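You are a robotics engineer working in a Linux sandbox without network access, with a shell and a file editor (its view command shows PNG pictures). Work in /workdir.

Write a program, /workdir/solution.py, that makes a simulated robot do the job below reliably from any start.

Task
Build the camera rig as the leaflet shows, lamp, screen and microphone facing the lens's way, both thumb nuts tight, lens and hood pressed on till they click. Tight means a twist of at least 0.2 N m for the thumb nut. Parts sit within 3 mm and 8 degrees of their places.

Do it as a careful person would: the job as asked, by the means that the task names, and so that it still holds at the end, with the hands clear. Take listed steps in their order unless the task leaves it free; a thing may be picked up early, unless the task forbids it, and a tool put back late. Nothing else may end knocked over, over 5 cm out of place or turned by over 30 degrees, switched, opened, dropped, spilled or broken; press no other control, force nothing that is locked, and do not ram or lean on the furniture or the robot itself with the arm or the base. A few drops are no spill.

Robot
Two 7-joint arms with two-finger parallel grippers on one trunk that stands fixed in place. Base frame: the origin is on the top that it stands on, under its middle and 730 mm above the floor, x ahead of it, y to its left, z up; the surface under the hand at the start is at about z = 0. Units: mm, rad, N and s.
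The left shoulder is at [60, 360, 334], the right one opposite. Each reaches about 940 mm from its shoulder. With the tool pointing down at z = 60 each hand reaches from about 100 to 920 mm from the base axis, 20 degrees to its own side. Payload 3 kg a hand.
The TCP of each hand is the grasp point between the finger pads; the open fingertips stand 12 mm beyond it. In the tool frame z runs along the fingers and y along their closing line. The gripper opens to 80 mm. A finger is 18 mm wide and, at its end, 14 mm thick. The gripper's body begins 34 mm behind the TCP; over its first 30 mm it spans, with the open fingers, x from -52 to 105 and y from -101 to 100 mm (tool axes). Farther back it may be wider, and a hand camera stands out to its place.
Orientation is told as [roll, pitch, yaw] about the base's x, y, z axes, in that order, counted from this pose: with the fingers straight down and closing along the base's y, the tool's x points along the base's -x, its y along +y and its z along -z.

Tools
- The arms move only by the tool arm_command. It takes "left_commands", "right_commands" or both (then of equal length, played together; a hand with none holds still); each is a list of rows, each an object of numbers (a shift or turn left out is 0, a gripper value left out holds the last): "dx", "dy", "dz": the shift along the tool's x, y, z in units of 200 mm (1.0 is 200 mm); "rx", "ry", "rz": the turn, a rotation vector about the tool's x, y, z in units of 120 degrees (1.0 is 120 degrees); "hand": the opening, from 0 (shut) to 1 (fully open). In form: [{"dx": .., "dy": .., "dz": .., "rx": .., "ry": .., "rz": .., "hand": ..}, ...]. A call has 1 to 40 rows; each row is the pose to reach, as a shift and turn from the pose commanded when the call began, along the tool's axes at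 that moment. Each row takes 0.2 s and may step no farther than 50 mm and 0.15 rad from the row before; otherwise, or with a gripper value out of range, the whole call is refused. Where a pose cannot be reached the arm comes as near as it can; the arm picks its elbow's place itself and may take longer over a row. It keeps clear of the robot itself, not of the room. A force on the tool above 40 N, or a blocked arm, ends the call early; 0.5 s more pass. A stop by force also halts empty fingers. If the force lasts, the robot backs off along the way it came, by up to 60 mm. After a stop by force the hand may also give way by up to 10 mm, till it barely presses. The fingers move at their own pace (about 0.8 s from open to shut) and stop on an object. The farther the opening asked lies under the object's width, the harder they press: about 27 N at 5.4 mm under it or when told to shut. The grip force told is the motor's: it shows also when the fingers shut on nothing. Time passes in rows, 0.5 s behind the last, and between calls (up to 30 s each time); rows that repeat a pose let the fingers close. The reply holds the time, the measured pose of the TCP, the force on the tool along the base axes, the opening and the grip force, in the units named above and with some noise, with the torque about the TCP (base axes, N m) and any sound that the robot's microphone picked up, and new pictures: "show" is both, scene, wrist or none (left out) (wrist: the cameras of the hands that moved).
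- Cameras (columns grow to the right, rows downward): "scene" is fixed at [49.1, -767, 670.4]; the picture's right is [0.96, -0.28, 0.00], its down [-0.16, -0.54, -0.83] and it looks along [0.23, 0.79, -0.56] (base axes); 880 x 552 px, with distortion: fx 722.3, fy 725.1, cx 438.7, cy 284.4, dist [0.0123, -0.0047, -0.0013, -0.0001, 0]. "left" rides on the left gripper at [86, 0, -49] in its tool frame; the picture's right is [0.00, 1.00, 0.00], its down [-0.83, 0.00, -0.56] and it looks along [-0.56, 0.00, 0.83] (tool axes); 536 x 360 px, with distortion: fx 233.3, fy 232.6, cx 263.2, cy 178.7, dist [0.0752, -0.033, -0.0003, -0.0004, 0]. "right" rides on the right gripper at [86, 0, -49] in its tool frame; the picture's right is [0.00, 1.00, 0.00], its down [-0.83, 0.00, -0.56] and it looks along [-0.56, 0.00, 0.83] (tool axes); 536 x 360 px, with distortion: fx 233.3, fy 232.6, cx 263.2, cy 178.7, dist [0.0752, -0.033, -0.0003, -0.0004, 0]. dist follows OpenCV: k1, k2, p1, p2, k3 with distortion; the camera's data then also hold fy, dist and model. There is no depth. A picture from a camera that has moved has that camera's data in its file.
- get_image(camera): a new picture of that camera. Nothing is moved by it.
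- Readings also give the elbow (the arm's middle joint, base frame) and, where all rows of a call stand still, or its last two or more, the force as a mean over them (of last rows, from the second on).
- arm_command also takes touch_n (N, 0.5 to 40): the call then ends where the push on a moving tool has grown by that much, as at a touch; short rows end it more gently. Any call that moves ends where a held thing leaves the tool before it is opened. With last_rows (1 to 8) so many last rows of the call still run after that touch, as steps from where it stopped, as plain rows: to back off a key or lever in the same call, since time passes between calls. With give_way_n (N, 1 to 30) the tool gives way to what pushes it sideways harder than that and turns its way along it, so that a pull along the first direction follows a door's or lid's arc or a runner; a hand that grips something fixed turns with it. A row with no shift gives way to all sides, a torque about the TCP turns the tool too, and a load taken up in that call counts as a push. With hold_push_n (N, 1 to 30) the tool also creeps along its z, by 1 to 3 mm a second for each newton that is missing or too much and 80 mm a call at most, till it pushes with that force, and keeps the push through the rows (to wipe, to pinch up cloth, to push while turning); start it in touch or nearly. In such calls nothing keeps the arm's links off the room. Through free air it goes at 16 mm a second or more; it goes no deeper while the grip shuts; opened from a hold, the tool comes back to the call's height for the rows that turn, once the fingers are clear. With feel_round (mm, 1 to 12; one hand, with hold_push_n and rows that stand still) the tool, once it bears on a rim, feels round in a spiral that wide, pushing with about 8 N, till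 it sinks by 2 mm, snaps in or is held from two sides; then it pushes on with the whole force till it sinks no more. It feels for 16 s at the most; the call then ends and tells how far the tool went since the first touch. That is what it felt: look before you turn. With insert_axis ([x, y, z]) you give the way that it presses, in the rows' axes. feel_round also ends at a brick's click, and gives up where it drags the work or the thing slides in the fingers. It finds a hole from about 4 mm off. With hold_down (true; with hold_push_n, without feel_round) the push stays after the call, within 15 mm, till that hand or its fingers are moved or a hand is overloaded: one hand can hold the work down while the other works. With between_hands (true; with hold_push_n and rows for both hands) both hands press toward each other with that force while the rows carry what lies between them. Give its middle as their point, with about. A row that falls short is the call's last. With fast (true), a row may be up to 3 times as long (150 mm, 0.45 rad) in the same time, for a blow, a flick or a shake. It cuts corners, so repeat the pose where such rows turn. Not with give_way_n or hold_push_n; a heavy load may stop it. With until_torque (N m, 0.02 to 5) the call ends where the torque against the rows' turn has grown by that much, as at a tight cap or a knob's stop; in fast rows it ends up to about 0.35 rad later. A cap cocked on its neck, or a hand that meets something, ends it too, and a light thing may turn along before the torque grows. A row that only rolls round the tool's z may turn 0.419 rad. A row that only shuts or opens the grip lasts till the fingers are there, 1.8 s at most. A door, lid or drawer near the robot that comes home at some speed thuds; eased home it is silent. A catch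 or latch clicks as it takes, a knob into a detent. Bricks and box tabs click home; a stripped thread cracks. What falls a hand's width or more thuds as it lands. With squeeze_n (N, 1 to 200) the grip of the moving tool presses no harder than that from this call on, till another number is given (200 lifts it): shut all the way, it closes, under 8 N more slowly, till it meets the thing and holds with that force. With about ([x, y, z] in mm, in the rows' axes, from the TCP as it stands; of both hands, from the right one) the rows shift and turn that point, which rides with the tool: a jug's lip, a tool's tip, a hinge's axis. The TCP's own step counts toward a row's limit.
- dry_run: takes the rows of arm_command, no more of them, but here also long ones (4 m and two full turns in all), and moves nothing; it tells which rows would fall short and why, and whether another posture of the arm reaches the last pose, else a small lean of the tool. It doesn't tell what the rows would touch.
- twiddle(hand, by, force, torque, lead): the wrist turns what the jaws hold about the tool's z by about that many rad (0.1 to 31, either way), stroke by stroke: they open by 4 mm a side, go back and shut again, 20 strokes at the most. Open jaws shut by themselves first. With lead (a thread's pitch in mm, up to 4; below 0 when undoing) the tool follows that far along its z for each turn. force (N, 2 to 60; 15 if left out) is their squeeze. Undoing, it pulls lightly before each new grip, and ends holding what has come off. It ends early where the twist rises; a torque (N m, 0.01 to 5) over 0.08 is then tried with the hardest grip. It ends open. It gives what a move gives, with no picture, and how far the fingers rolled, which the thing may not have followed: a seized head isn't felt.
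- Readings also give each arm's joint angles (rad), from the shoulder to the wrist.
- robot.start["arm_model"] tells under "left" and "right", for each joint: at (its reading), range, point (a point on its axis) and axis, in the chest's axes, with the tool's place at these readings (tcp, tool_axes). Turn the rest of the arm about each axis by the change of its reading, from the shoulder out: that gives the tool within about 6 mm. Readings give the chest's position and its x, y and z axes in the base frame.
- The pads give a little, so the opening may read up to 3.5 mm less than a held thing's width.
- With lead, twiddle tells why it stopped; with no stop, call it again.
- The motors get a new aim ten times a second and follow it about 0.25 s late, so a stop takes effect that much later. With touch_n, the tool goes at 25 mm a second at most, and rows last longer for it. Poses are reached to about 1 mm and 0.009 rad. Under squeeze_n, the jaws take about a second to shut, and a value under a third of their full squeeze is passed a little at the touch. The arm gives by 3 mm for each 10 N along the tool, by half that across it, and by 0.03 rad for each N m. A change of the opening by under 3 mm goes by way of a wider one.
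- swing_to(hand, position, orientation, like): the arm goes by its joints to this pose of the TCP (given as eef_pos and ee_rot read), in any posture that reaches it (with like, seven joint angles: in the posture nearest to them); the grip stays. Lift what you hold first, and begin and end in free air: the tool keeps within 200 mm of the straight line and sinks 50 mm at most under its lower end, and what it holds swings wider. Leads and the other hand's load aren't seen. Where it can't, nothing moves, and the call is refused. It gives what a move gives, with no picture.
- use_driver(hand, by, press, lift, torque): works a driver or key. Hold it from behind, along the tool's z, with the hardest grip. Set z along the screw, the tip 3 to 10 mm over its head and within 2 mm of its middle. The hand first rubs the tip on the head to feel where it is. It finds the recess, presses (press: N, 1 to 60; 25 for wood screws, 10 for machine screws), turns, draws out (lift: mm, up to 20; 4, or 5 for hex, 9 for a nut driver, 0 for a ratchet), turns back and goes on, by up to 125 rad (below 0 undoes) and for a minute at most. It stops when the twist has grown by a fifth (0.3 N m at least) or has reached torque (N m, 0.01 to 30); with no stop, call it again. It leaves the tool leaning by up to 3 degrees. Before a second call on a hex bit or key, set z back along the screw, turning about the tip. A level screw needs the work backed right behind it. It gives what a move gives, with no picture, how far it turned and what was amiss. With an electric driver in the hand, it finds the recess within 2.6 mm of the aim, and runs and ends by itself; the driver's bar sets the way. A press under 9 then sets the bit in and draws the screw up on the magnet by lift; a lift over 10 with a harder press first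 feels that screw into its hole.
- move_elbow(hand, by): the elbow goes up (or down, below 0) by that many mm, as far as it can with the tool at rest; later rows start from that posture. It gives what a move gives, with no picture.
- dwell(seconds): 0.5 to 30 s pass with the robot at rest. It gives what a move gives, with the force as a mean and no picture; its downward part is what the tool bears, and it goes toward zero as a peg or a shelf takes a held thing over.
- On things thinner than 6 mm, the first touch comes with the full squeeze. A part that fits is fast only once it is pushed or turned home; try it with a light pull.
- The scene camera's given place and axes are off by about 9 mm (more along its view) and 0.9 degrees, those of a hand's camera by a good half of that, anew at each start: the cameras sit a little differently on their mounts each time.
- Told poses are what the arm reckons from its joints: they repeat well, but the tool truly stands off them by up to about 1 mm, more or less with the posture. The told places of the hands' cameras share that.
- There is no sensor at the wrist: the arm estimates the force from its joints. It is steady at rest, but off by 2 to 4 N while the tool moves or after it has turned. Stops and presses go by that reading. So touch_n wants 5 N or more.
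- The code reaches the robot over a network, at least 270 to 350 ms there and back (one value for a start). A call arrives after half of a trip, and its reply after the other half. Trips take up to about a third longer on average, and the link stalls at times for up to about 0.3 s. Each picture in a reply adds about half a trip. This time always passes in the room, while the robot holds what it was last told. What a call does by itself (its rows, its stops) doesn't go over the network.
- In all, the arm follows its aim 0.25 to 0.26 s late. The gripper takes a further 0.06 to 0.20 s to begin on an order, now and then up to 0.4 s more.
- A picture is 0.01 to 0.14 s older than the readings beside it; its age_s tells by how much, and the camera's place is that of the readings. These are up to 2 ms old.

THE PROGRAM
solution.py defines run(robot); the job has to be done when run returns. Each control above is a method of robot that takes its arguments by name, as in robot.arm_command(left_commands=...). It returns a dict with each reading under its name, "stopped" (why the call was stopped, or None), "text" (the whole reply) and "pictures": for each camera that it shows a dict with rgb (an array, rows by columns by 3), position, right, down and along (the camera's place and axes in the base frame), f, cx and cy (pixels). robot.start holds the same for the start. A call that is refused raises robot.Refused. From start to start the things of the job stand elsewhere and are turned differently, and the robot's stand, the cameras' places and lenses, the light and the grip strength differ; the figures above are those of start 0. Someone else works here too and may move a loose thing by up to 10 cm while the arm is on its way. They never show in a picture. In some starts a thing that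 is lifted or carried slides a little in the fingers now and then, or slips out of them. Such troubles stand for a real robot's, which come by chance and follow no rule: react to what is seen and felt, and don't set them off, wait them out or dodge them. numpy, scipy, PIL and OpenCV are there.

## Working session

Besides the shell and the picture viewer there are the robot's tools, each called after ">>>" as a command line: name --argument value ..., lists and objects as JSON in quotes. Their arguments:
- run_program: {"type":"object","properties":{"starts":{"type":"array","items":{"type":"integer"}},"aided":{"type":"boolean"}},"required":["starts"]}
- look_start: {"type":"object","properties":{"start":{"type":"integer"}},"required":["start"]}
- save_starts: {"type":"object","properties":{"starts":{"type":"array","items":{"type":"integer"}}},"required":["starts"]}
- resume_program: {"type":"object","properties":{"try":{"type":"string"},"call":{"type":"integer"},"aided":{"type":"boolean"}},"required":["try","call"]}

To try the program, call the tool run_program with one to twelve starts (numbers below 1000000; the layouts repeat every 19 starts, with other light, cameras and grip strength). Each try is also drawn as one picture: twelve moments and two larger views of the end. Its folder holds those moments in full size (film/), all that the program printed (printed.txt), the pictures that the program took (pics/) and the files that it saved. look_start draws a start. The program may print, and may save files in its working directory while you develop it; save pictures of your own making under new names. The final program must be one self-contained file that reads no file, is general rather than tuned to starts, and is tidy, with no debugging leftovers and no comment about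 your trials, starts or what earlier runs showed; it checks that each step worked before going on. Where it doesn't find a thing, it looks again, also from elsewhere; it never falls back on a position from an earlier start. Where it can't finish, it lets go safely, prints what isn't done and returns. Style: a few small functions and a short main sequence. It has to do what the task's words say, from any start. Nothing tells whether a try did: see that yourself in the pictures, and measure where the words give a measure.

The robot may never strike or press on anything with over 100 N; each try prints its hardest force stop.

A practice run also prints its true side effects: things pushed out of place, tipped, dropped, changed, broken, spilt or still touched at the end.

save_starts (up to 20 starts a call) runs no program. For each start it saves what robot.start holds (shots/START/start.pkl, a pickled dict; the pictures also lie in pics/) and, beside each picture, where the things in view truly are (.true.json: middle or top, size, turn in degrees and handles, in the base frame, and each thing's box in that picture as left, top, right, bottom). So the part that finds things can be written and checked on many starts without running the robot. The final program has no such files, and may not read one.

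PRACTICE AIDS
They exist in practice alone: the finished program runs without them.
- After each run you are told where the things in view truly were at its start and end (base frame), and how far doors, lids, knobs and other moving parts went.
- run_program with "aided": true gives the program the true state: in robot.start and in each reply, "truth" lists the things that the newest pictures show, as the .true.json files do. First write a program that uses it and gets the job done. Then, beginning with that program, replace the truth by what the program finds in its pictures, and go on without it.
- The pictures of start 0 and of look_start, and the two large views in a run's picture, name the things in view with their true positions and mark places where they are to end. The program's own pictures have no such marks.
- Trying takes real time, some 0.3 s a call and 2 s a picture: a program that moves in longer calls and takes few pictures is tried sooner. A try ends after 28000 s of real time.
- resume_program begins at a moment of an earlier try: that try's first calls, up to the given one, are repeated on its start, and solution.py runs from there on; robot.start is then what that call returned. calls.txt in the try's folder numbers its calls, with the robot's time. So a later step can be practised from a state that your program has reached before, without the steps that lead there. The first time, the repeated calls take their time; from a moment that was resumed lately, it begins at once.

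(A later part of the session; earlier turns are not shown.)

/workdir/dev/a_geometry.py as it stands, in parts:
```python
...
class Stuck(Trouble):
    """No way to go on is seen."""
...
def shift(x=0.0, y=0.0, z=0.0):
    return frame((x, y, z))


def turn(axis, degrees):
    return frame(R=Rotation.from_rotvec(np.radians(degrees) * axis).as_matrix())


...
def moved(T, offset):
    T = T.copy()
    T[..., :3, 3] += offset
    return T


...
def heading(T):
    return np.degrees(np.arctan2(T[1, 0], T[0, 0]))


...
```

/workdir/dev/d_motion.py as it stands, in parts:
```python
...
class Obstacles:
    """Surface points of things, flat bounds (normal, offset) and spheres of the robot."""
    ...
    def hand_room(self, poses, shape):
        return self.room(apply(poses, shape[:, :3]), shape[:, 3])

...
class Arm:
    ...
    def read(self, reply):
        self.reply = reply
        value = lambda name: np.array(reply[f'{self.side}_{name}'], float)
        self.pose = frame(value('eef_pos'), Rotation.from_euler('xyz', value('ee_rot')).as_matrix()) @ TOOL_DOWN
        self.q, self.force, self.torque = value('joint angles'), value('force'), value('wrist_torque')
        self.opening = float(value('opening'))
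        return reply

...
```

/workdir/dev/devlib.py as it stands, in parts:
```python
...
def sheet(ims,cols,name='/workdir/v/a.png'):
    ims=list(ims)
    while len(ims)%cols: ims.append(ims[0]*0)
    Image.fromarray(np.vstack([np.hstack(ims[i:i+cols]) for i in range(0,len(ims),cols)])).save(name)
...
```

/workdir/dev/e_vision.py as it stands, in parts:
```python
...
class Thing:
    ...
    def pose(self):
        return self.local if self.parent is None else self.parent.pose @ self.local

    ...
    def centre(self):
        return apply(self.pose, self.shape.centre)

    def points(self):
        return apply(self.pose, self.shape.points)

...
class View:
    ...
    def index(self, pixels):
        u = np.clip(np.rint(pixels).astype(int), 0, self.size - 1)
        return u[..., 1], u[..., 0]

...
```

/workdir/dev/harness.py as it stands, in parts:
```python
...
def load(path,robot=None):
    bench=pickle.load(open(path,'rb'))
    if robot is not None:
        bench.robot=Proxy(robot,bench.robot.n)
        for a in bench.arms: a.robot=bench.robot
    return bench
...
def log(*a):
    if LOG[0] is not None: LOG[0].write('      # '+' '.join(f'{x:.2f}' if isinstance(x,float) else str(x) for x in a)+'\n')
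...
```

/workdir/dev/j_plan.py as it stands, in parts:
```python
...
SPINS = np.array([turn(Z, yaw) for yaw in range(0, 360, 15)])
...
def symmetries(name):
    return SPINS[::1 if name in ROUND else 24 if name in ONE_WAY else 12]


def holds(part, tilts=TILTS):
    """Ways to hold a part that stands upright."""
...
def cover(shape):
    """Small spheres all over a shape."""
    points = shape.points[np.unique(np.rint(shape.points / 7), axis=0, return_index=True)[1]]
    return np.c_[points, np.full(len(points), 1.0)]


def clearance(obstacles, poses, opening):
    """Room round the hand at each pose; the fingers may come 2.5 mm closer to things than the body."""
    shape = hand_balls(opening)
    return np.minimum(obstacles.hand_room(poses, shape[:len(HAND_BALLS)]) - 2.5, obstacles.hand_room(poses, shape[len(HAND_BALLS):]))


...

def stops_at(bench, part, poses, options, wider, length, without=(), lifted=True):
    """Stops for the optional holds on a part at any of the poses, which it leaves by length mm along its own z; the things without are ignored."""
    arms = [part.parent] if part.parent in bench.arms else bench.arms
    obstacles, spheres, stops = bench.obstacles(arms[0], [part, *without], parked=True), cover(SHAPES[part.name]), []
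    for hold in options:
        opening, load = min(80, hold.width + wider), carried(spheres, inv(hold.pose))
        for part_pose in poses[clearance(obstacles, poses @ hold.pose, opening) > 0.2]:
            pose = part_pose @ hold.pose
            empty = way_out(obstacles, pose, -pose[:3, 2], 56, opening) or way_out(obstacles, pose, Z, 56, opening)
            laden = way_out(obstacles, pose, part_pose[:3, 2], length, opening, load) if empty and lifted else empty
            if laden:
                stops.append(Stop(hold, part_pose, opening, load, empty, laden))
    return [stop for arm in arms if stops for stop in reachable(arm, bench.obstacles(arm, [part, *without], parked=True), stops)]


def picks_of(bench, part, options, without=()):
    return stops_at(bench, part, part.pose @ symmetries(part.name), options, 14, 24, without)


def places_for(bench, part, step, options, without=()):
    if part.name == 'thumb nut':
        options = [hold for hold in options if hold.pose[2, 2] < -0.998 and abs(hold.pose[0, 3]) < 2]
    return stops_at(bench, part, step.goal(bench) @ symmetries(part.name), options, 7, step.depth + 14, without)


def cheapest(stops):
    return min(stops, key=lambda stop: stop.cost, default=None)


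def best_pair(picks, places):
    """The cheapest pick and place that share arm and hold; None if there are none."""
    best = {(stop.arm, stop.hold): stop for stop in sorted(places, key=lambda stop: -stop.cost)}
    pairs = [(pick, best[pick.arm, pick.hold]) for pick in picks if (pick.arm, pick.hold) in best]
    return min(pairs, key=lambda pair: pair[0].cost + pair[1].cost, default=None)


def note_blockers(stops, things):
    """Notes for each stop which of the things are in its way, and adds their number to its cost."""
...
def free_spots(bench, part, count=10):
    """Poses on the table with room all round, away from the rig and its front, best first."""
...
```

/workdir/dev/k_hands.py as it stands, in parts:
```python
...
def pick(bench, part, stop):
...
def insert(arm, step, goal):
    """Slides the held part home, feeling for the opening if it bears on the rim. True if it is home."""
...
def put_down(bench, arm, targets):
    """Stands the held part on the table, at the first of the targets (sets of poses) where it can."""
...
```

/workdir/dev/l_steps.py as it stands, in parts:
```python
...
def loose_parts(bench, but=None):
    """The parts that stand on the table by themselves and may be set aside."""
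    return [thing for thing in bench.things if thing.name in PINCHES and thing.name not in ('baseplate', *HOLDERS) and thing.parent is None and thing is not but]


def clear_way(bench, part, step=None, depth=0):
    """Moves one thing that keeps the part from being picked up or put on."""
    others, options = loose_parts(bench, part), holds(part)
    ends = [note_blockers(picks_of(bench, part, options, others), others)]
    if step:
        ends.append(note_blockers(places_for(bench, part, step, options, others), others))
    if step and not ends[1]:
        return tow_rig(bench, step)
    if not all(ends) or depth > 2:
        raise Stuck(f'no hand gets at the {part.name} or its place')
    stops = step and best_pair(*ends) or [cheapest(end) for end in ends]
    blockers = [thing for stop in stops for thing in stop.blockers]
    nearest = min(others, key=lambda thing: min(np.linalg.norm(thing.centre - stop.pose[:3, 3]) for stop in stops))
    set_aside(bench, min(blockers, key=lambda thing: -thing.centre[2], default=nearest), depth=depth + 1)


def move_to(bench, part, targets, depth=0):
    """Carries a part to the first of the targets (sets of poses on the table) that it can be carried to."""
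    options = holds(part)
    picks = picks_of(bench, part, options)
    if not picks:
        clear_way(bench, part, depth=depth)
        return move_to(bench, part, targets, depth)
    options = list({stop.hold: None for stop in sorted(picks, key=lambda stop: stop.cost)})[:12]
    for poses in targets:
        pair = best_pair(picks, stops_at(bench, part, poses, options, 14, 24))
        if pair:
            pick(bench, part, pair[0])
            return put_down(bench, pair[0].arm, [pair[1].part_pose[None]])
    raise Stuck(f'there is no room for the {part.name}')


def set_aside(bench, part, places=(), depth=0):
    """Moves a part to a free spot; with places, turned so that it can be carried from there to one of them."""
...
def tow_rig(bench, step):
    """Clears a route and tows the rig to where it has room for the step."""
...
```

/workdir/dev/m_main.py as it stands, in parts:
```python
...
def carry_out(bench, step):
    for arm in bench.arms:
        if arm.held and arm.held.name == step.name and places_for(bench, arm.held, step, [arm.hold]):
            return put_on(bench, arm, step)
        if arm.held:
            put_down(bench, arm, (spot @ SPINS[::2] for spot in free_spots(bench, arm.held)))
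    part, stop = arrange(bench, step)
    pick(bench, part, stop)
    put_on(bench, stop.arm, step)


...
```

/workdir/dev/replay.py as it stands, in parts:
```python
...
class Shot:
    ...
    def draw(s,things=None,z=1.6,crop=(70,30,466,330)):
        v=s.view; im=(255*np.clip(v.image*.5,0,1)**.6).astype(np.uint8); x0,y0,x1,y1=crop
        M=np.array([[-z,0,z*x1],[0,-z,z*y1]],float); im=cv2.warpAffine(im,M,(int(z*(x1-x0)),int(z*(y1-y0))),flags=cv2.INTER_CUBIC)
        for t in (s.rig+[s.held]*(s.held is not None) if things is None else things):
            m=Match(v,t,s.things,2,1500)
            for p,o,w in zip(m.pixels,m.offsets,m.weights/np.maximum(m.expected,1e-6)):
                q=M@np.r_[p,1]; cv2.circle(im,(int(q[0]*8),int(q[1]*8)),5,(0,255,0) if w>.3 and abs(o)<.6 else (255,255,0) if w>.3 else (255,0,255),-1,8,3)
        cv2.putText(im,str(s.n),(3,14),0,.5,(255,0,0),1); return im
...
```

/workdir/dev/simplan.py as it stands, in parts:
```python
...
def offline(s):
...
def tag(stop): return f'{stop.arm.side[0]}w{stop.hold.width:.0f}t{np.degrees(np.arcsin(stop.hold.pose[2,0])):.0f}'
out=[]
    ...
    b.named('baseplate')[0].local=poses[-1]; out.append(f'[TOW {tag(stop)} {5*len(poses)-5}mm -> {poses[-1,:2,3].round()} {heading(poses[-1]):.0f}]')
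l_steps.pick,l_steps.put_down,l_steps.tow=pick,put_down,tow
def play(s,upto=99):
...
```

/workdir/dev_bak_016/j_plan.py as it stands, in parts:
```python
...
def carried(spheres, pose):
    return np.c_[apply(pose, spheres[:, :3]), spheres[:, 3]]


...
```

```bash
cd /workdir; ls runs/016_start10/views | tr '\n' ' ' | sed 's/.pkl//g'; sed -n '/^24[0-9] t/,/^260 t/p' runs/016_start10/calls.log | cut -c1-200 | head -40; cat > /tmp/d1.py <<'E'
import sys; sys.path.insert(0,'/workdir/dev')
from replay import *
ims=[]
for n in map(int,sys.argv[2:]):
    s=Shot(sys.argv[1],n); ims.append(s.draw([t for t in s.things if t.name in SHAPES],z=1.1,crop=(0,0,536,360)))
sheet(ims,2)
E
python /tmp/d1.py 016_start10 $(ls runs/016_start10/views | sed 's/.pkl//' | awk '$1>235 && $1<265{print $1+0}' | tail -4)
```

```text
0005 0007 0009 0011 0013 0015 0017 0019 0021 0023 0026 0028 0030 0032 0034 0036 0038 0040 0042 0044 0046 0048 0053 0060 0063 0066 0072 0078 0082 0084 0086 0090 0097 0100 0106 0108 0114 0116 0123 0129 0135 0138 0144 0149 0155 0158 0165 0170 0176 0179 0181 0188 0193 0199 0202 0209 0216 0221 0224 0231 0236 0242 0245 0252 0257 0264 0267 0275 0280 0286 0292 0297 0303 0306 0314 0320 0326 0329 0335 0340 0346 0349 0355 0360 0366 0369 0376 0381 0384 0386 0388 0392 240 t458 swing_to {'hand': 'right', 'position': [164.27, 35.18, 149.12]} -> [164.2  35.3 149.2] F[-0.7  0.5 -3.3] M[ 0.01 -0.15  0.08] o35.7 g33.9  
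241 t461 swing_to {'hand': 'right', 'position': [406.93, -70.42, 159.51]} -> [406.7 -70.5 159.8] F[-2.5  1.6 -4.9] M[-0.56 -0.25 -0.1 ] o35.4 g34.2  
242 get_image {'camera': 'right'}
      # grip [0.8] [-1.25 -0.27  3.49  0.18 -0.73  0.09]
      # rig [0.75 0.8  0.   0.   0.   0.79 0.   0.   0.  ] base [-1.2 -1.2 -0.3  0.  -0.  -0.1] mount [ 0.   0.  -0.3 -0.   0.  -0. ] [ 0.1 -0.  -0.3  0.  -0.   0. ]
243 t463 arm_command {'right_commands': 1} -> [406.6 -70.3 147.9] F[-0.2  1.2 -4.8] M[-0.45 -0.14  0.11] o35.4 g33.7  
244 t464 arm_command {'right_commands': 2, 'touch_n': 9} -> [406.1 -68.5 140.8] F[-1.  -1.3  0.3] M[ 0.19 -0.04 -0.08] o35.4 g34.5  
245 get_image {'camera': 'right'}
      # rig [0.72 0.81 0.   0.   0.   0.77 0.   0.   0.  ] base [-0.5 -0.1 -0.2 -0.  -0.   0. ] mount [ 0.   0.  -0.2 -0.  -0.  -0. ] [ 0.1 -0.  -0.1  0.1 -0.3  0. ]
      # off [-0.4  0.2 -0.2 -0.1  0.4 -0.1]
246 t466 arm_command {'right_commands': 1, 'touch_n': 9} -> [406.  -69.  141.3] F[-0.4  0.6 -2. ] M[ 0.03 -0.07  0.03] o35.4 g34.3  
247 t469 arm_command {'right_commands': 9, 'touch_n': 6} -> [406.2 -68.7 132.7] F[ 0.2  1.3 -1.4] M[-0.12  0.07 -0.08] o35.4 g33.9  
      # push 10 [-0.1  0.3  9.7 -0.2 -0.1 -0.1]  
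248 t470 arm_command {'right_commands': 3, 'touch_n': 8} -> [406.1 -68.6 125.8] F[ 0.   1.4 -1.8] M[-0.31  0.12  0.07] o35.4 g34.7  
      # push 3 [-0.2  0.2  2.8 -0.2  0.  -0.1]  
249 t473 arm_command {'right_commands': 10, 'touch_n': 12} -> [406.  -68.6 123.4] F[-0.9 -1.4  0.4] M[ 0.27 -0.15 -0.05] o35.4 g34.0 stopped in row 8 (right hand): the force on the tool changed by as 
      # push -7 [-0.2  0.2  0.4  0.1  0.1 -0. ] TOUCH 
250 t474 arm_command {'right_commands': 1} -> [405.7 -69.  123.4] F[-1.1 -0.8 -0.1] M[ 0.12 -0.18 -0.02] o43.2 g0.1  
251 t476 arm_command {'right_commands': 4} -> [408.8 -57.3 178.1] F[-0.8 -2.  -1.3] M[ 0.36 -0.06 -0.01] o43.2 g0.0  
252 get_image {'camera': 'right'}
      # rig [0.71 0.   0.86 0.   0.   0.79 0.56 0.   0.  ] base [ 0.2 -0.1 -0.1  0.   0.   0. ] mount [-0.   0.1 -0.2  0.1  0.   0. ]
      # seated bridge bar 0.88 0.38 [-0.1  0.1 -0.5 -0.   0.7 -0. ]
      # rig [0.71 0.   0.86 0.   0.   0.79 0.56 0.   0.  ] base [ 0.  -0.  -0.1  0.   0.   0. ] mount [ 0.   0.1 -0.2  0.1  0.   0. ]
      # ===== pick thumb nut left w27 tilt -0 cost 1.1
253 t481 arm_command {'left_commands': 1} -> [329.9 430.2 480. ] F[-0.1  0.7 -4. ] M[ 0.51 -0.06 -0.12] o40.5 g0.0  
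254 t483 swing_to {'hand': 'right', 'position': [330.0, -430.0, 480.0]} -> [ 329.6 -430.5  480.6] F[-0.7  1.6 -1.9] M[-0.55  0.1  -0.22] o43.2 g0.0  
255 t486 swing_to {'hand': 'left', 'position': [158.34, -107.09, 69.5]} -> [ 157.6 -107.4   69.4] F[1.6 0.2 0.6] M[ 0.1   0.29 -0.18] o40.5 g0.0  
256 t488 arm_command {'left_commands': 1} -> [ 158.  -107.2   69.5] F[0.9 0.  0.5] M[ 0.08  0.22 -0.17] o40.5 g0.1  
257 get_image {'camera': 'left'}
      # close-up thumb nut [0.73, 0.63, 0.63] [ 0.78 -1.26  0.  ]
258 t491 arm_command {'left_commands': 12, 'touch_n': 9} -> [ 159.1 -108.3   13.3] F[ 0.  -1.  -0.3] M[ 0.1  -0.14  0.07] o40.5 g0.1  
259 t492 arm_command {'left_commands': 1} -> [ 159.2 -108.2   13.4] F[ 0.7 -1.  -0.4] M[ 0.06 -0.04  0.04] o25.8 g34.0  
      # opening 25.80 27
260 t494 arm_command {'left_commands': 3} -> [ 159.2 -107.8   45.5] F[-0.3 -0.3 -1.4] M[-0.15 -0.2  -0.19] o25.8 g34.4  
```

View /workdir/v/a.png

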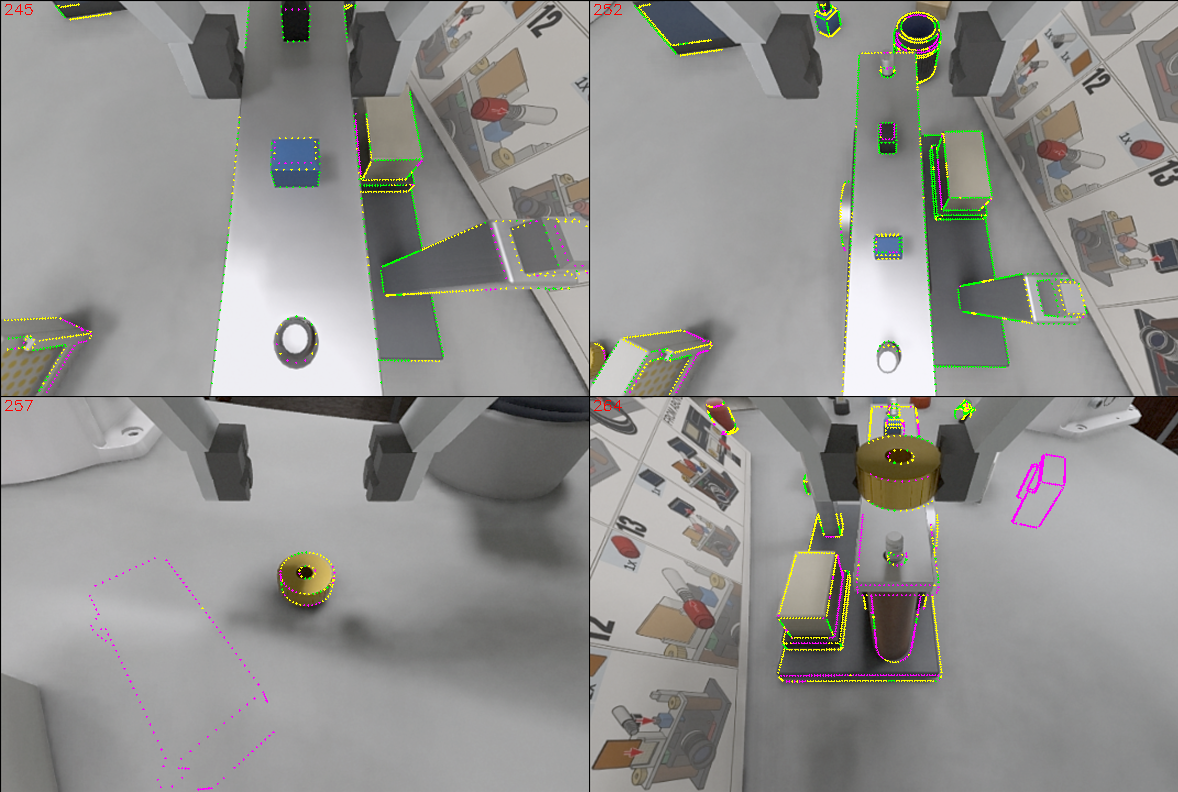

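```bash
cd /workdir; cat dev/exp2.py; cat /tmp/k3.py; python - <<'E'
import pickle
D=pickle.load(open('/workdir/runs/018_start10/probe.pkl','rb'))
print(type(D),len(D))
import collections,re
for d in D[:2]: print(d)
E
```

```text
import sys; sys.path.insert(0,'/workdir/dev')
from harness import *
from m_main import *
def run(robot):
    b=Bench(robot); b.robot=Proxy(robot)
    for a in b.arms: a.robot=b.robot
    for arm in b.arms: arm.move(moved(arm.pose, Z * max(0, 400 - arm.pose[2, 3])))
    for a in b.arms: b.park(a)
    b.bounds=np.array([[*Z,170],[-1,0,0,-480.],[0,-1,0,-560]]); rng=np.random.default_rng(1); out=[]
    arm=b.arms[1]
    for own in (0,1):
        base=np.array([60,-360 if own else 360,0.]); n=0
        for it in range(400):
            bearing=rng.uniform(-70,70) if own else rng.uniform(-85,10); d=turn(Z,bearing)[:3,0]
            T=shift(*(base+d*310+Z*260))@turn(Z,rng.uniform(0,360))@turn(Y,rng.choice([0,0,24,-24,48,-40]))@TOOL_DOWN
            low=moved(T,-Z*rng.uniform(205,235)); end=moved(low,-d*230)
            ob=b.obstacles(arm); q,c=arm.postures(T[None],ob,arm.shape(),8)
            if not np.isfinite(c[0]): continue
            qq=q; ok=True
            for P in between(T,low,20,5)+between(low,moved(low,-d*60),20,5):
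                qq,o=arm.chain.solve(P[None],qq,4); ok&=o[0] and arm.chain.slack(qq)[0]>.1
            if not ok or not arm.travel(q[0],ob): continue
            arm.set_opening(30)
            poses=[low]+between(low,end,10,5)
            rows=[dict(zip(('dx','dy','dz','rx','ry','rz'),(gap(arm.aim,P)/[200,200,200,120,120,120]).tolist())) for P in poses]
            r=b.robot.dry_run(right_commands=rows)
            out.append(dict(own=own,q=arm.q,T=arm.aim,poses=poses,text=r['text'],oq=b.arms[0].q)); n+=1
            pickle.dump(out,open('probe.pkl','wb'))
            if n>=26: break
    b.park(arm); save(b)
exec(open('/tmp/k2.py').read().split("rows=[]")[0]); rows=[]
for d in D:
    m=re.search(r'\(row (\d+): ([^;]*); short by ([\d.]+)',d['text'])
    k=int(m[1])-1; q=d['q'][None]; P=d['poses']
    end=P[k]@nudge(gap(P[k],P[k-1])*min(float(m[3])/10,1.5))
    for T in between(d['T'],P[0],10,5)+P[1:k]+[end]: q,ok=ch.solve(T[None],q,4)
    ob=Obstacles(MAST,np.array([[*Z,-100]]),oth.spheres())
    rows.append((d['own'],m[2][-14:],round(ob.arm_room(ch,q,HAND_BALLS[::6])[0])))
import itertools
for k,g in itertools.groupby(sorted(rows),lambda r:r[:2]): print(k,[r[2] for r in g])
<class 'list'> 52
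{'own': 0, 'q': array([1.117, 0.204, 0.017, 1.997, 0.   , 0.942, 1.443]), 'T': array([[-9.51952873e-01,  3.06244818e-01,  2.96345259e-11,
         3.09591078e+02],
       [ 3.06244818e-01,  9.51952873e-01, -1.29906409e-12,
         1.76140559e+02],
       [ 3.54089228e-11, -8.09069688e-12, -1.00000000e+00,
         2.60000000e+02],
       [ 0.00000000e+00,  0.00000000e+00,  0.00000000e+00,
         1.00000000e+00]]), 'poses': [array([[-9.51952796e-01,  3.06244793e-01,  1.16580595e-16,
         3.09591078e+02],
       [ 3.06244793e-01,  9.51952796e-01, -3.75041706e-17,
         1.76140559e+02],
       [-1.22464680e-16,  0.00000000e+00, -1.00000000e+00,
         2.65405166e+01],
       [ 0.00000000e+00,  0.00000000e+00,  0.00000000e+00,
         1.00000000e+00]]), array([[-9.51952796e-01,  3.06244793e-01,  1.16580595e-16,
         3.01875224e+02],
       [ 3.06244793e-01,  9.51952796e-01, -3.75041706e-17,
         1.81824386e+02],
       [-1.22464680e-16,  0.00000000e+00, -1.00000000e+00,
         2.65405166e+01],
       [ 0.00000000e+00,  0.00000000e+00,  0.00000000e+00,
         1.00000000e+00]]), array([[-9.51952796e-01,  3.06244793e-01,  1.16580595e-16,
         2.94159371e+02],
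       [ 3.06244793e-01,  9.51952796e-01, -3.75041706e-17,
         1.87508213e+02],
       [-1.22464680e-16,  0.00000000e+00, -1.00000000e+00,
         2.65405166e+01],
       [ 0.00000000e+00,  0.00000000e+00,  0.00000000e+00,
         1.00000000e+00]]), array([[-9.51952796e-01,  3.06244793e-01,  1.16580595e-16,
         2.86443518e+02],
       [ 3.06244793e-01,  9.51952796e-01, -3.75041706e-17,
         1.93192040e+02],
       [-1.22464680e-16,  0.00000000e+00, -1.00000000e+00,
         2.65405166e+01],
       [ 0.00000000e+00,  0.00000000e+00,  0.00000000e+00,
         1.00000000e+00]]), array([[-9.51952796e-01,  3.06244793e-01,  1.16580595e-16,
         2.78727665e+02],
       [ 3.06244793e-01,  9.51952796e-01, -3.75041706e-17,
         1.98875866e+02],
       [-1.22464680e-16,  0.00000000e+00, -1.00000000e+00,
         2.65405166e+01],
       [ 0.00000000e+00,  0.00000000e+00,  0.00000000e+00,
         1.00000000e+00]]), array([[-9.51952796e-01,  3.06244793e-01,  1.16580595e-16,
         2.71011812e+02],
       [ 3.06244793e-01,  9.51952796e-01, -3.75041706e-17,
         2.04559693e+02],
       [-1.22464680e-16,  0.00000000e+00, -1.00000000e+00,
         2.65405166e+01],
       [ 0.00000000e+00,  0.00000000e+00,  0.00000000e+00,
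         1.00000000e+00]]), array([[-9.51952796e-01,  3.06244793e-01,  1.16580595e-16,
         2.63295958e+02],
       [ 3.06244793e-01,  9.51952796e-01, -3.75041706e-17,
         2.10243520e+02],
       [-1.22464680e-16,  0.00000000e+00, -1.00000000e+00,
         2.65405166e+01],
       [ 0.00000000e+00,  0.00000000e+00,  0.00000000e+00,
         1.00000000e+00]]), array([[-9.51952796e-01,  3.06244793e-01,  1.16580595e-16,
         2.55580105e+02],
       [ 3.06244793e-01,  9.51952796e-01, -3.75041706e-17,
         2.15927347e+02],
       [-1.22464680e-16,  0.00000000e+00, -1.00000000e+00,
         2.65405166e+01],
       [ 0.00000000e+00,  0.00000000e+00,  0.00000000e+00,
         1.00000000e+00]]), array([[-9.51952796e-01,  3.06244793e-01,  1.16580595e-16,
         2.47864252e+02],
       [ 3.06244793e-01,  9.51952796e-01, -3.75041706e-17,
         2.21611174e+02],
       [-1.22464680e-16,  0.00000000e+00, -1.00000000e+00,
         2.65405166e+01],
       [ 0.00000000e+00,  0.00000000e+00,  0.00000000e+00,
         1.00000000e+00]]), array([[-9.51952796e-01,  3.06244793e-01,  1.16580595e-16,
         2.40148399e+02],
       [ 3.06244793e-01,  9.51952796e-01, -3.75041706e-17,
         2.27295000e+02],
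       [-1.22464680e-16,  0.00000000e+00, -1.00000000e+00,
         2.65405166e+01],
       [ 0.00000000e+00,  0.00000000e+00,  0.00000000e+00,
         1.00000000e+00]]), array([[-9.51952796e-01,  3.06244793e-01,  1.16580595e-16,
         2.32432546e+02],
       [ 3.06244793e-01,  9.51952796e-01, -3.75041706e-17,
         2.32978827e+02],
       [-1.22464680e-16,  0.00000000e+00, -1.00000000e+00,
         2.65405166e+01],
       [ 0.00000000e+00,  0.00000000e+00,  0.00000000e+00,
         1.00000000e+00]]), array([[-9.51952796e-01,  3.06244793e-01,  1.16580595e-16,
         2.24716692e+02],
       [ 3.06244793e-01,  9.51952796e-01, -3.75041706e-17,
         2.38662654e+02],
       [-1.22464680e-16,  0.00000000e+00, -1.00000000e+00,
         2.65405166e+01],
       [ 0.00000000e+00,  0.00000000e+00,  0.00000000e+00,
         1.00000000e+00]]), array([[-9.51952796e-01,  3.06244793e-01,  1.16580595e-16,
         2.17000839e+02],
       [ 3.06244793e-01,  9.51952796e-01, -3.75041706e-17,
         2.44346481e+02],
       [-1.22464680e-16,  0.00000000e+00, -1.00000000e+00,
         2.65405166e+01],
       [ 0.00000000e+00,  0.00000000e+00,  0.00000000e+00,
         1.00000000e+00]]), array([[-9.51952796e-01,  3.06244793e-01,  1.16580595e-16,
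         2.09284986e+02],
       [ 3.06244793e-01,  9.51952796e-01, -3.75041706e-17,
         2.50030308e+02],
       [-1.22464680e-16,  0.00000000e+00, -1.00000000e+00,
         2.65405166e+01],
       [ 0.00000000e+00,  0.00000000e+00,  0.00000000e+00,
         1.00000000e+00]]), array([[-9.51952796e-01,  3.06244793e-01,  1.16580595e-16,
         2.01569133e+02],
       [ 3.06244793e-01,  9.51952796e-01, -3.75041706e-17,
         2.55714134e+02],
       [-1.22464680e-16,  0.00000000e+00, -1.00000000e+00,
         2.65405166e+01],
       [ 0.00000000e+00,  0.00000000e+00,  0.00000000e+00,
         1.00000000e+00]]), array([[-9.51952796e-01,  3.06244793e-01,  1.16580595e-16,
         1.93853280e+02],
       [ 3.06244793e-01,  9.51952796e-01, -3.75041706e-17,
         2.61397961e+02],
       [-1.22464680e-16,  0.00000000e+00, -1.00000000e+00,
         2.65405166e+01],
       [ 0.00000000e+00,  0.00000000e+00,  0.00000000e+00,
         1.00000000e+00]]), array([[-9.51952796e-01,  3.06244793e-01,  1.16580595e-16,
         1.86137426e+02],
       [ 3.06244793e-01,  9.51952796e-01, -3.75041706e-17,
         2.67081788e+02],
       [-1.22464680e-16,  0.00000000e+00, -1.00000000e+00,
         2.65405166e+01],
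       [ 0.00000000e+00,  0.00000000e+00,  0.00000000e+00,
         1.00000000e+00]]), array([[-9.51952796e-01,  3.06244793e-01,  1.16580595e-16,
         1.78421573e+02],
       [ 3.06244793e-01,  9.51952796e-01, -3.75041706e-17,
         2.72765615e+02],
       [-1.22464680e-16,  0.00000000e+00, -1.00000000e+00,
         2.65405166e+01],
       [ 0.00000000e+00,  0.00000000e+00,  0.00000000e+00,
         1.00000000e+00]]), array([[-9.51952796e-01,  3.06244793e-01,  1.16580595e-16,
         1.70705720e+02],
       [ 3.06244793e-01,  9.51952796e-01, -3.75041706e-17,
         2.78449442e+02],
       [-1.22464680e-16,  0.00000000e+00, -1.00000000e+00,
         2.65405166e+01],
       [ 0.00000000e+00,  0.00000000e+00,  0.00000000e+00,
         1.00000000e+00]]), array([[-9.51952796e-01,  3.06244793e-01,  1.16580595e-16,
         1.62989867e+02],
       [ 3.06244793e-01,  9.51952796e-01, -3.75041706e-17,
         2.84133268e+02],
       [-1.22464680e-16,  0.00000000e+00, -1.00000000e+00,
         2.65405166e+01],
       [ 0.00000000e+00,  0.00000000e+00,  0.00000000e+00,
         1.00000000e+00]]), array([[-9.51952796e-01,  3.06244793e-01,  1.16580595e-16,
         1.55274014e+02],
       [ 3.06244793e-01,  9.51952796e-01, -3.75041706e-17,
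         2.89817095e+02],
       [-1.22464680e-16,  0.00000000e+00, -1.00000000e+00,
         2.65405166e+01],
       [ 0.00000000e+00,  0.00000000e+00,  0.00000000e+00,
         1.00000000e+00]]), array([[-9.51952796e-01,  3.06244793e-01,  1.16580595e-16,
         1.47558160e+02],
       [ 3.06244793e-01,  9.51952796e-01, -3.75041706e-17,
         2.95500922e+02],
       [-1.22464680e-16,  0.00000000e+00, -1.00000000e+00,
         2.65405166e+01],
       [ 0.00000000e+00,  0.00000000e+00,  0.00000000e+00,
         1.00000000e+00]]), array([[-9.51952796e-01,  3.06244793e-01,  1.16580595e-16,
         1.39842307e+02],
       [ 3.06244793e-01,  9.51952796e-01, -3.75041706e-17,
         3.01184749e+02],
       [-1.22464680e-16,  0.00000000e+00, -1.00000000e+00,
         2.65405166e+01],
       [ 0.00000000e+00,  0.00000000e+00,  0.00000000e+00,
         1.00000000e+00]]), array([[-9.51952796e-01,  3.06244793e-01,  1.16580595e-16,
         1.32126454e+02],
       [ 3.06244793e-01,  9.51952796e-01, -3.75041706e-17,
         3.06868576e+02],
       [-1.22464680e-16,  0.00000000e+00, -1.00000000e+00,
         2.65405166e+01],
       [ 0.00000000e+00,  0.00000000e+00,  0.00000000e+00,
         1.00000000e+00]]), array([[-9.51952796e-01,  3.06244793e-01,  1.16580595e-16,
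         1.24410601e+02],
       [ 3.06244793e-01,  9.51952796e-01, -3.75041706e-17,
         3.12552402e+02],
       [-1.22464680e-16,  0.00000000e+00, -1.00000000e+00,
         2.65405166e+01],
       [ 0.00000000e+00,  0.00000000e+00,  0.00000000e+00,
         1.00000000e+00]])], 'text': "right hand would fall short: row 12, 13, 14, 15, 16, 17, 18, 19, 20, 21, 22, 23, 24, 25 (row 12: the arm would meet the robot's body; short by 5.0 mm and 0.0 rad; no clear posture reaches the last pose from here)", 'oq': array([-0.239, -0.887, -0.007,  2.44 , -0.007,  1.587, -0.246])}
{'own': 0, 'q': array([ 1.079, -0.061,  0.129,  2.34 ,  0.014,  0.859, -1.464]), 'T': array([[ 8.86183609e-01, -4.63334405e-01, -3.21738594e-11,
         2.36138378e+02],
       [-4.63334405e-01, -8.86183609e-01,  7.47573352e-12,
         1.04901447e+02],
       [ 3.20417340e-11, -7.64708407e-12, -1.00000000e+00,
         2.60000000e+02],
       [ 0.00000000e+00,  0.00000000e+00,  0.00000000e+00,
         1.00000000e+00]]), 'poses': [array([[ 8.86183538e-01, -4.63334368e-01, -1.08526183e-16,
         2.36138378e+02],
       [-4.63334368e-01, -8.86183538e-01,  5.67420951e-17,
         1.04901447e+02],
       [-1.22464680e-16,  0.00000000e+00, -1.00000000e+00,
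         3.01689222e+01],
       [ 0.00000000e+00,  0.00000000e+00,  0.00000000e+00,
         1.00000000e+00]]), array([[ 8.86183538e-01, -4.63334368e-01, -1.08526183e-16,
         2.30456495e+02],
       [-4.63334368e-01, -8.86183538e-01,  5.67420951e-17,
         1.13130433e+02],
       [-1.22464680e-16, -3.01222708e-36, -1.00000000e+00,
         3.01689222e+01],
       [ 0.00000000e+00,  0.00000000e+00,  0.00000000e+00,
         1.00000000e+00]]), array([[ 8.86183538e-01, -4.63334368e-01, -1.08526183e-16,
         2.24774612e+02],
       [-4.63334368e-01, -8.86183538e-01,  5.67420951e-17,
         1.21359418e+02],
       [-1.22464680e-16, -6.02445415e-36, -1.00000000e+00,
         3.01689222e+01],
       [ 0.00000000e+00,  0.00000000e+00,  0.00000000e+00,
         1.00000000e+00]]), array([[ 8.86183538e-01, -4.63334368e-01, -1.08526183e-16,
         2.19092729e+02],
       [-4.63334368e-01, -8.86183538e-01,  5.67420951e-17,
         1.29588404e+02],
       [-1.22464680e-16, -9.03668123e-36, -1.00000000e+00,
         3.01689222e+01],
       [ 0.00000000e+00,  0.00000000e+00,  0.00000000e+00,
         1.00000000e+00]]), array([[ 8.86183538e-01, -4.63334368e-01, -1.08526183e-16,
         2.13410845e+02],
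       [-4.63334368e-01, -8.86183538e-01,  5.67420951e-17,
         1.37817389e+02],
       [-1.22464680e-16, -1.20489083e-35, -1.00000000e+00,
         3.01689222e+01],
       [ 0.00000000e+00,  0.00000000e+00,  0.00000000e+00,
         1.00000000e+00]]), array([[ 8.86183538e-01, -4.63334368e-01, -1.08526183e-16,
         2.07728962e+02],
       [-4.63334368e-01, -8.86183538e-01,  5.67420951e-17,
         1.46046375e+02],
       [-1.22464680e-16, -1.50611354e-35, -1.00000000e+00,
         3.01689222e+01],
       [ 0.00000000e+00,  0.00000000e+00,  0.00000000e+00,
         1.00000000e+00]]), array([[ 8.86183538e-01, -4.63334368e-01, -1.08526183e-16,
         2.02047079e+02],
       [-4.63334368e-01, -8.86183538e-01,  5.67420951e-17,
         1.54275360e+02],
       [-1.22464680e-16, -1.80733625e-35, -1.00000000e+00,
         3.01689222e+01],
       [ 0.00000000e+00,  0.00000000e+00,  0.00000000e+00,
         1.00000000e+00]]), array([[ 8.86183538e-01, -4.63334368e-01, -1.08526183e-16,
         1.96365196e+02],
       [-4.63334368e-01, -8.86183538e-01,  5.67420951e-17,
         1.62504346e+02],
       [-1.22464680e-16, -2.10855895e-35, -1.00000000e+00,
         3.01689222e+01],
       [ 0.00000000e+00,  0.00000000e+00,  0.00000000e+00,
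         1.00000000e+00]]), array([[ 8.86183538e-01, -4.63334368e-01, -1.08526183e-16,
         1.90683313e+02],
       [-4.63334368e-01, -8.86183538e-01,  5.67420951e-17,
         1.70733332e+02],
       [-1.22464680e-16, -2.40978166e-35, -1.00000000e+00,
         3.01689222e+01],
       [ 0.00000000e+00,  0.00000000e+00,  0.00000000e+00,
         1.00000000e+00]]), array([[ 8.86183538e-01, -4.63334368e-01, -1.08526183e-16,
         1.85001430e+02],
       [-4.63334368e-01, -8.86183538e-01,  5.67420951e-17,
         1.78962317e+02],
       [-1.22464680e-16, -2.71100437e-35, -1.00000000e+00,
         3.01689222e+01],
       [ 0.00000000e+00,  0.00000000e+00,  0.00000000e+00,
         1.00000000e+00]]), array([[ 8.86183538e-01, -4.63334368e-01, -1.08526183e-16,
         1.79319546e+02],
       [-4.63334368e-01, -8.86183538e-01,  5.67420951e-17,
         1.87191303e+02],
       [-1.22464680e-16, -3.01222708e-35, -1.00000000e+00,
         3.01689222e+01],
       [ 0.00000000e+00,  0.00000000e+00,  0.00000000e+00,
         1.00000000e+00]]), array([[ 8.86183538e-01, -4.63334368e-01, -1.08526183e-16,
         1.73637663e+02],
       [-4.63334368e-01, -8.86183538e-01,  5.67420951e-17,
         1.95420288e+02],
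       [-1.22464680e-16, -3.31344978e-35, -1.00000000e+00,
         3.01689222e+01],
       [ 0.00000000e+00,  0.00000000e+00,  0.00000000e+00,
         1.00000000e+00]]), array([[ 8.86183538e-01, -4.63334368e-01, -1.08526183e-16,
         1.67955780e+02],
       [-4.63334368e-01, -8.86183538e-01,  5.67420951e-17,
         2.03649274e+02],
       [-1.22464680e-16, -3.61467249e-35, -1.00000000e+00,
         3.01689222e+01],
       [ 0.00000000e+00,  0.00000000e+00,  0.00000000e+00,
         1.00000000e+00]]), array([[ 8.86183538e-01, -4.63334368e-01, -1.08526183e-16,
         1.62273897e+02],
       [-4.63334368e-01, -8.86183538e-01,  5.67420951e-17,
         2.11878260e+02],
       [-1.22464680e-16, -3.91589520e-35, -1.00000000e+00,
         3.01689222e+01],
       [ 0.00000000e+00,  0.00000000e+00,  0.00000000e+00,
         1.00000000e+00]]), array([[ 8.86183538e-01, -4.63334368e-01, -1.08526183e-16,
         1.56592014e+02],
       [-4.63334368e-01, -8.86183538e-01,  5.67420951e-17,
         2.20107245e+02],
       [-1.22464680e-16, -4.21711791e-35, -1.00000000e+00,
         3.01689222e+01],
       [ 0.00000000e+00,  0.00000000e+00,  0.00000000e+00,
         1.00000000e+00]]), array([[ 8.86183538e-01, -4.63334368e-01, -1.08526183e-16,
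         1.50910131e+02],
       [-4.63334368e-01, -8.86183538e-01,  5.67420951e-17,
         2.28336231e+02],
       [-1.22464680e-16, -4.51834061e-35, -1.00000000e+00,
         3.01689222e+01],
       [ 0.00000000e+00,  0.00000000e+00,  0.00000000e+00,
         1.00000000e+00]]), array([[ 8.86183538e-01, -4.63334368e-01, -1.08526183e-16,
         1.45228247e+02],
       [-4.63334368e-01, -8.86183538e-01,  5.67420951e-17,
         2.36565216e+02],
       [-1.22464680e-16, -4.81956332e-35, -1.00000000e+00,
         3.01689222e+01],
       [ 0.00000000e+00,  0.00000000e+00,  0.00000000e+00,
         1.00000000e+00]]), array([[ 8.86183538e-01, -4.63334368e-01, -1.08526183e-16,
         1.39546364e+02],
       [-4.63334368e-01, -8.86183538e-01,  5.67420951e-17,
         2.44794202e+02],
       [-1.22464680e-16, -5.12078603e-35, -1.00000000e+00,
         3.01689222e+01],
       [ 0.00000000e+00,  0.00000000e+00,  0.00000000e+00,
         1.00000000e+00]]), array([[ 8.86183538e-01, -4.63334368e-01, -1.08526183e-16,
         1.33864481e+02],
       [-4.63334368e-01, -8.86183538e-01,  5.67420951e-17,
         2.53023187e+02],
       [-1.22464680e-16, -5.42200874e-35, -1.00000000e+00,
         3.01689222e+01],
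       [ 0.00000000e+00,  0.00000000e+00,  0.00000000e+00,
         1.00000000e+00]]), array([[ 8.86183538e-01, -4.63334368e-01, -1.08526183e-16,
         1.28182598e+02],
       [-4.63334368e-01, -8.86183538e-01,  5.67420951e-17,
         2.61252173e+02],
       [-1.22464680e-16, -5.72323144e-35, -1.00000000e+00,
         3.01689222e+01],
       [ 0.00000000e+00,  0.00000000e+00,  0.00000000e+00,
         1.00000000e+00]]), array([[ 8.86183538e-01, -4.63334368e-01, -1.08526183e-16,
         1.22500715e+02],
       [-4.63334368e-01, -8.86183538e-01,  5.67420951e-17,
         2.69481159e+02],
       [-1.22464680e-16, -6.02445415e-35, -1.00000000e+00,
         3.01689222e+01],
       [ 0.00000000e+00,  0.00000000e+00,  0.00000000e+00,
         1.00000000e+00]]), array([[ 8.86183538e-01, -4.63334368e-01, -1.08526183e-16,
         1.16818832e+02],
       [-4.63334368e-01, -8.86183538e-01,  5.67420951e-17,
         2.77710144e+02],
       [-1.22464680e-16, -6.32567686e-35, -1.00000000e+00,
         3.01689222e+01],
       [ 0.00000000e+00,  0.00000000e+00,  0.00000000e+00,
         1.00000000e+00]]), array([[ 8.86183538e-01, -4.63334368e-01, -1.08526183e-16,
         1.11136948e+02],
       [-4.63334368e-01, -8.86183538e-01,  5.67420951e-17,
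         2.85939130e+02],
       [-1.22464680e-16, -6.62689957e-35, -1.00000000e+00,
         3.01689222e+01],
       [ 0.00000000e+00,  0.00000000e+00,  0.00000000e+00,
         1.00000000e+00]]), array([[ 8.86183538e-01, -4.63334368e-01, -1.08526183e-16,
         1.05455065e+02],
       [-4.63334368e-01, -8.86183538e-01,  5.67420951e-17,
         2.94168115e+02],
       [-1.22464680e-16, -6.92812227e-35, -1.00000000e+00,
         3.01689222e+01],
       [ 0.00000000e+00,  0.00000000e+00,  0.00000000e+00,
         1.00000000e+00]])], 'text': 'right hand would fall short: row 17, 18, 19, 20, 21, 22, 23, 24 (row 17: the arm would meet the other arm; short by 8.0 mm and 0.0 rad; no clear posture reaches the last pose from here)', 'oq': array([-0.239, -0.887, -0.007,  2.44 , -0.007,  1.587, -0.246])}
```

```bash
cd /workdir/dev; python - <<'E'
import re
def sub(f,a,b,n=1):
    s=open(f).read(); assert s.count(a)>=1,(f,a); open(f,'w').write(s.replace(a,b) if n==0 else s.replace(a,b,n))

# askew picks
sub('j_plan.py','''def places_for(bench''','''def askew_picks(bench, part, options, without):
    """Stops where the fingers come down askew round a part, and turn it as they shut."""
    obstacles, body, stops = bench.obstacles(bench.arms[0], [part, *without]), cover(part.shape), []
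    itself = Obstacles(part.points(), bench.bounds, None)
    for middle, group in itertools.groupby(options, lambda hold: hold.middle):
        poses = np.array([part.pose @ shift(*middle) @ turn(Z, yaw) @ inv(shift(*middle)) for yaw in (-45, -25, 25, 45)])
        poses = poses[obstacles.hand_room(moved(poses, 5 * Z), body) > 3]
        stops += stops_at(bench, part, (poses[:, None] @ symmetries(part.name)).reshape(-1, 4, 4), list(group), 50, 24, without) if len(poses) else []
    return [stop for stop in stops if clearance(itself, moved(np.array([stop.pose] * 3), np.outer((0, 0.15, 0.3), stop.empty[0])), stop.opening).min() > 2]


def places_for(bench''')
E
grep -n "Hold(" *.py
```

```text
j_plan.py:51:                found.append(Hold(pose, width, cost + abs(tilt) / 100 + 0.1 * (tilt < 0) + abs(aside) / 50))
k_hands.py:135:        arm.hold, arm.load = Hold(inv(slipped(arm)), arm.hold.width), carried(cover(part.shape), part.local)
```

```bash
cd /workdir/dev; cat > /tmp/ed.py <<'E'
def sub(f,a,b,n=1):
    f='/workdir/dev/'+f; s=open(f).read(); assert s.count(a)>=1,(f,a); open(f,'w').write(s.replace(a,b) if n==0 else s.replace(a,b,n))
def cut(f,a,b,new):
    "replace from the start of a up to (not including) b"
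    f='/workdir/dev/'+f; s=open(f).read(); i=s.index(a); j=s.index(b,i+1) if b else len(s); open(f,'w').write(s[:i]+new+s[j:])
E
python - <<'E'
import sys; sys.path.insert(0,'/tmp')
from ed import *
cut('j_plan.py','def askew_picks','def places_for','''def askew_picks(bench, part, options, without):
    """Stops where the fingers come down askew round a part, and turn it as they shut."""
    stops = stops_at(bench, part, part.pose @ symmetries(part.name), options, 55, 24, without, yaws=(-45, -25, 25, 45))
    itself, others = Obstacles(part.points(), bench.bounds, None), bench.obstacles(bench.arms[0], [part, *without])
    return [stop for stop in stops if others.hand_room(moved(stop.pose, 6 * Z)[None], stop.load)[0] > 3
            and clearance(itself, np.array([moved(stop.pose, share * stop.empty[0]) for share in (0, 0.2, 0.4)]), stop.opening).min() > 2]


''')
sub('j_plan.py','''without=(), lifted=True):
    """Stops for the optional holds on a part at any of the poses, which it leaves by length mm along its own z; the things without are ignored."""''',
'''without=(), lifted=True, yaws=(0,)):
    """Stops for the optional holds on a part at any of the poses, turned by any of the yaws about the pinch.

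    The fingers open by wider mm, the part leaves by length mm along its own z, and the things without are ignored.
    """''')
sub('j_plan.py','''        opening, load = min(80, hold.width + wider), carried(spheres, inv(hold.pose))
        for part_pose in poses[clearance(obstacles, poses @ hold.pose, opening) > 0.2]:''',
'''        opening, load, pivot = min(80, hold.width + wider), carried(spheres, inv(hold.pose)), shift(*hold.pose[:2, 3])
        turned = np.vstack([poses @ pivot @ turn(Z, yaw) @ inv(pivot) for yaw in yaws])
        for part_pose in turned[clearance(obstacles, turned @ hold.pose, opening) > 0.2]:''')
cut('l_steps.py','def clear_way','def move_to','''def clear_way(bench, part, step=None, depth=0):
    """Moves one thing that keeps the part from being picked up or put on, or else the part itself."""
    others, options = loose_parts(bench, part), holds(part)
    square = picks_of(bench, part, options, others)
    ends = [note_blockers(square or askew_picks(bench, part, options, others), others)]
    if step and square:
        ends.append(note_blockers(places_for(bench, part, step, options, others), others))
        if not ends[1]:
            return tow_rig(bench, step)
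    if not ends[0] or depth > 2:
        raise Stuck(f'no hand gets at the {part.name}')
    stops = len(ends) > 1 and best_pair(*ends) or [cheapest(end) for end in ends]
    blockers = [thing for stop in stops for thing in stop.blockers]
    if not square and not blockers:
        log('##### askew', part.name)  # dev
        pick(bench, part, stops[0])
        return put_away(bench, stops[0].arm)
    nearest = min(others, key=lambda thing: min(np.linalg.norm(thing.centre - stop.pose[:3, 3]) for stop in stops))
    set_aside(bench, min(blockers, key=lambda thing: -thing.centre[2], default=nearest), depth=depth + 1)


''')
open('/workdir/dev/k_hands.py','a').write('''

def put_away(bench, arm):
    put_down(bench, arm, (spot @ SPINS[::2] for spot in free_spots(bench, arm.held)))
''')
sub('m_main.py','put_down(bench, arm, (spot @ SPINS[::2] for spot in free_spots(bench, arm.held)))','put_away(bench, arm)')
sub('simplan.py','l_steps.pick,l_steps.put_down,l_steps.tow=pick,put_down,tow','''def put_away(b,arm):
    out.append('ASKEW'); put_down(b,arm,[next(free_spots(b,arm.held))[None]])
l_steps.pick,l_steps.put_down,l_steps.tow,l_steps.put_away=pick,put_down,tow,put_away''')
E
cat > /tmp/hp.py <<'E'
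import sys; sys.path.insert(0,'/workdir/dev')
from simplan import *
for arg in sys.argv[1:]:
    s,name=arg.split(':'); b=offline(int(s)); part=[t for t in b.things if t.name.startswith(name)][0]; W=loose_parts(b,part); t0=time.time()
    o=holds(part); sq=picks_of(b,part,o,W); ak=note_blockers(askew_picks(b,part,o,W),W)
    print(arg,part.pose[:2,3].round(),round(heading(part.pose)),'square',[tag(x)+f'/{x.cost:.1f}' for x in sq[:3]],'askew',len(ak),[tag(x)+f'/{x.cost:.1f}/y{gap(part.pose,x.part_pose)[5]:.0f}' for x in sorted(ak,key=lambda x:x.cost)[:5]],f'{time.time()-t0:.0f}s')
E
python /tmp/hp.py 15:bridge 2:monitor 11:micro 10:micro 15:micro
```

```text
15:bridge [211. 408.] 0 square [] askew 0 [] 6s
2:monitor [140. 245.] -141 square [] askew 6 ['rw20t-24/0.9/y45', 'rw20t48/1.0/y-45', 'rw20t60/1.1/y-45', 'rw20t-36/1.2/y-45', 'lw20t60/1.8/y-45'] 2s
11:micro [ 225. -369.] -103 square [] askew 2 ['lw19t36/2.8/y45', 'rw19t48/5.6/y45'] 1s
10:micro [ 199. -371.] 135 square [] askew 0 [] 1s
15:micro [619. -25.] 33 square [] askew 0 [] 0s
```

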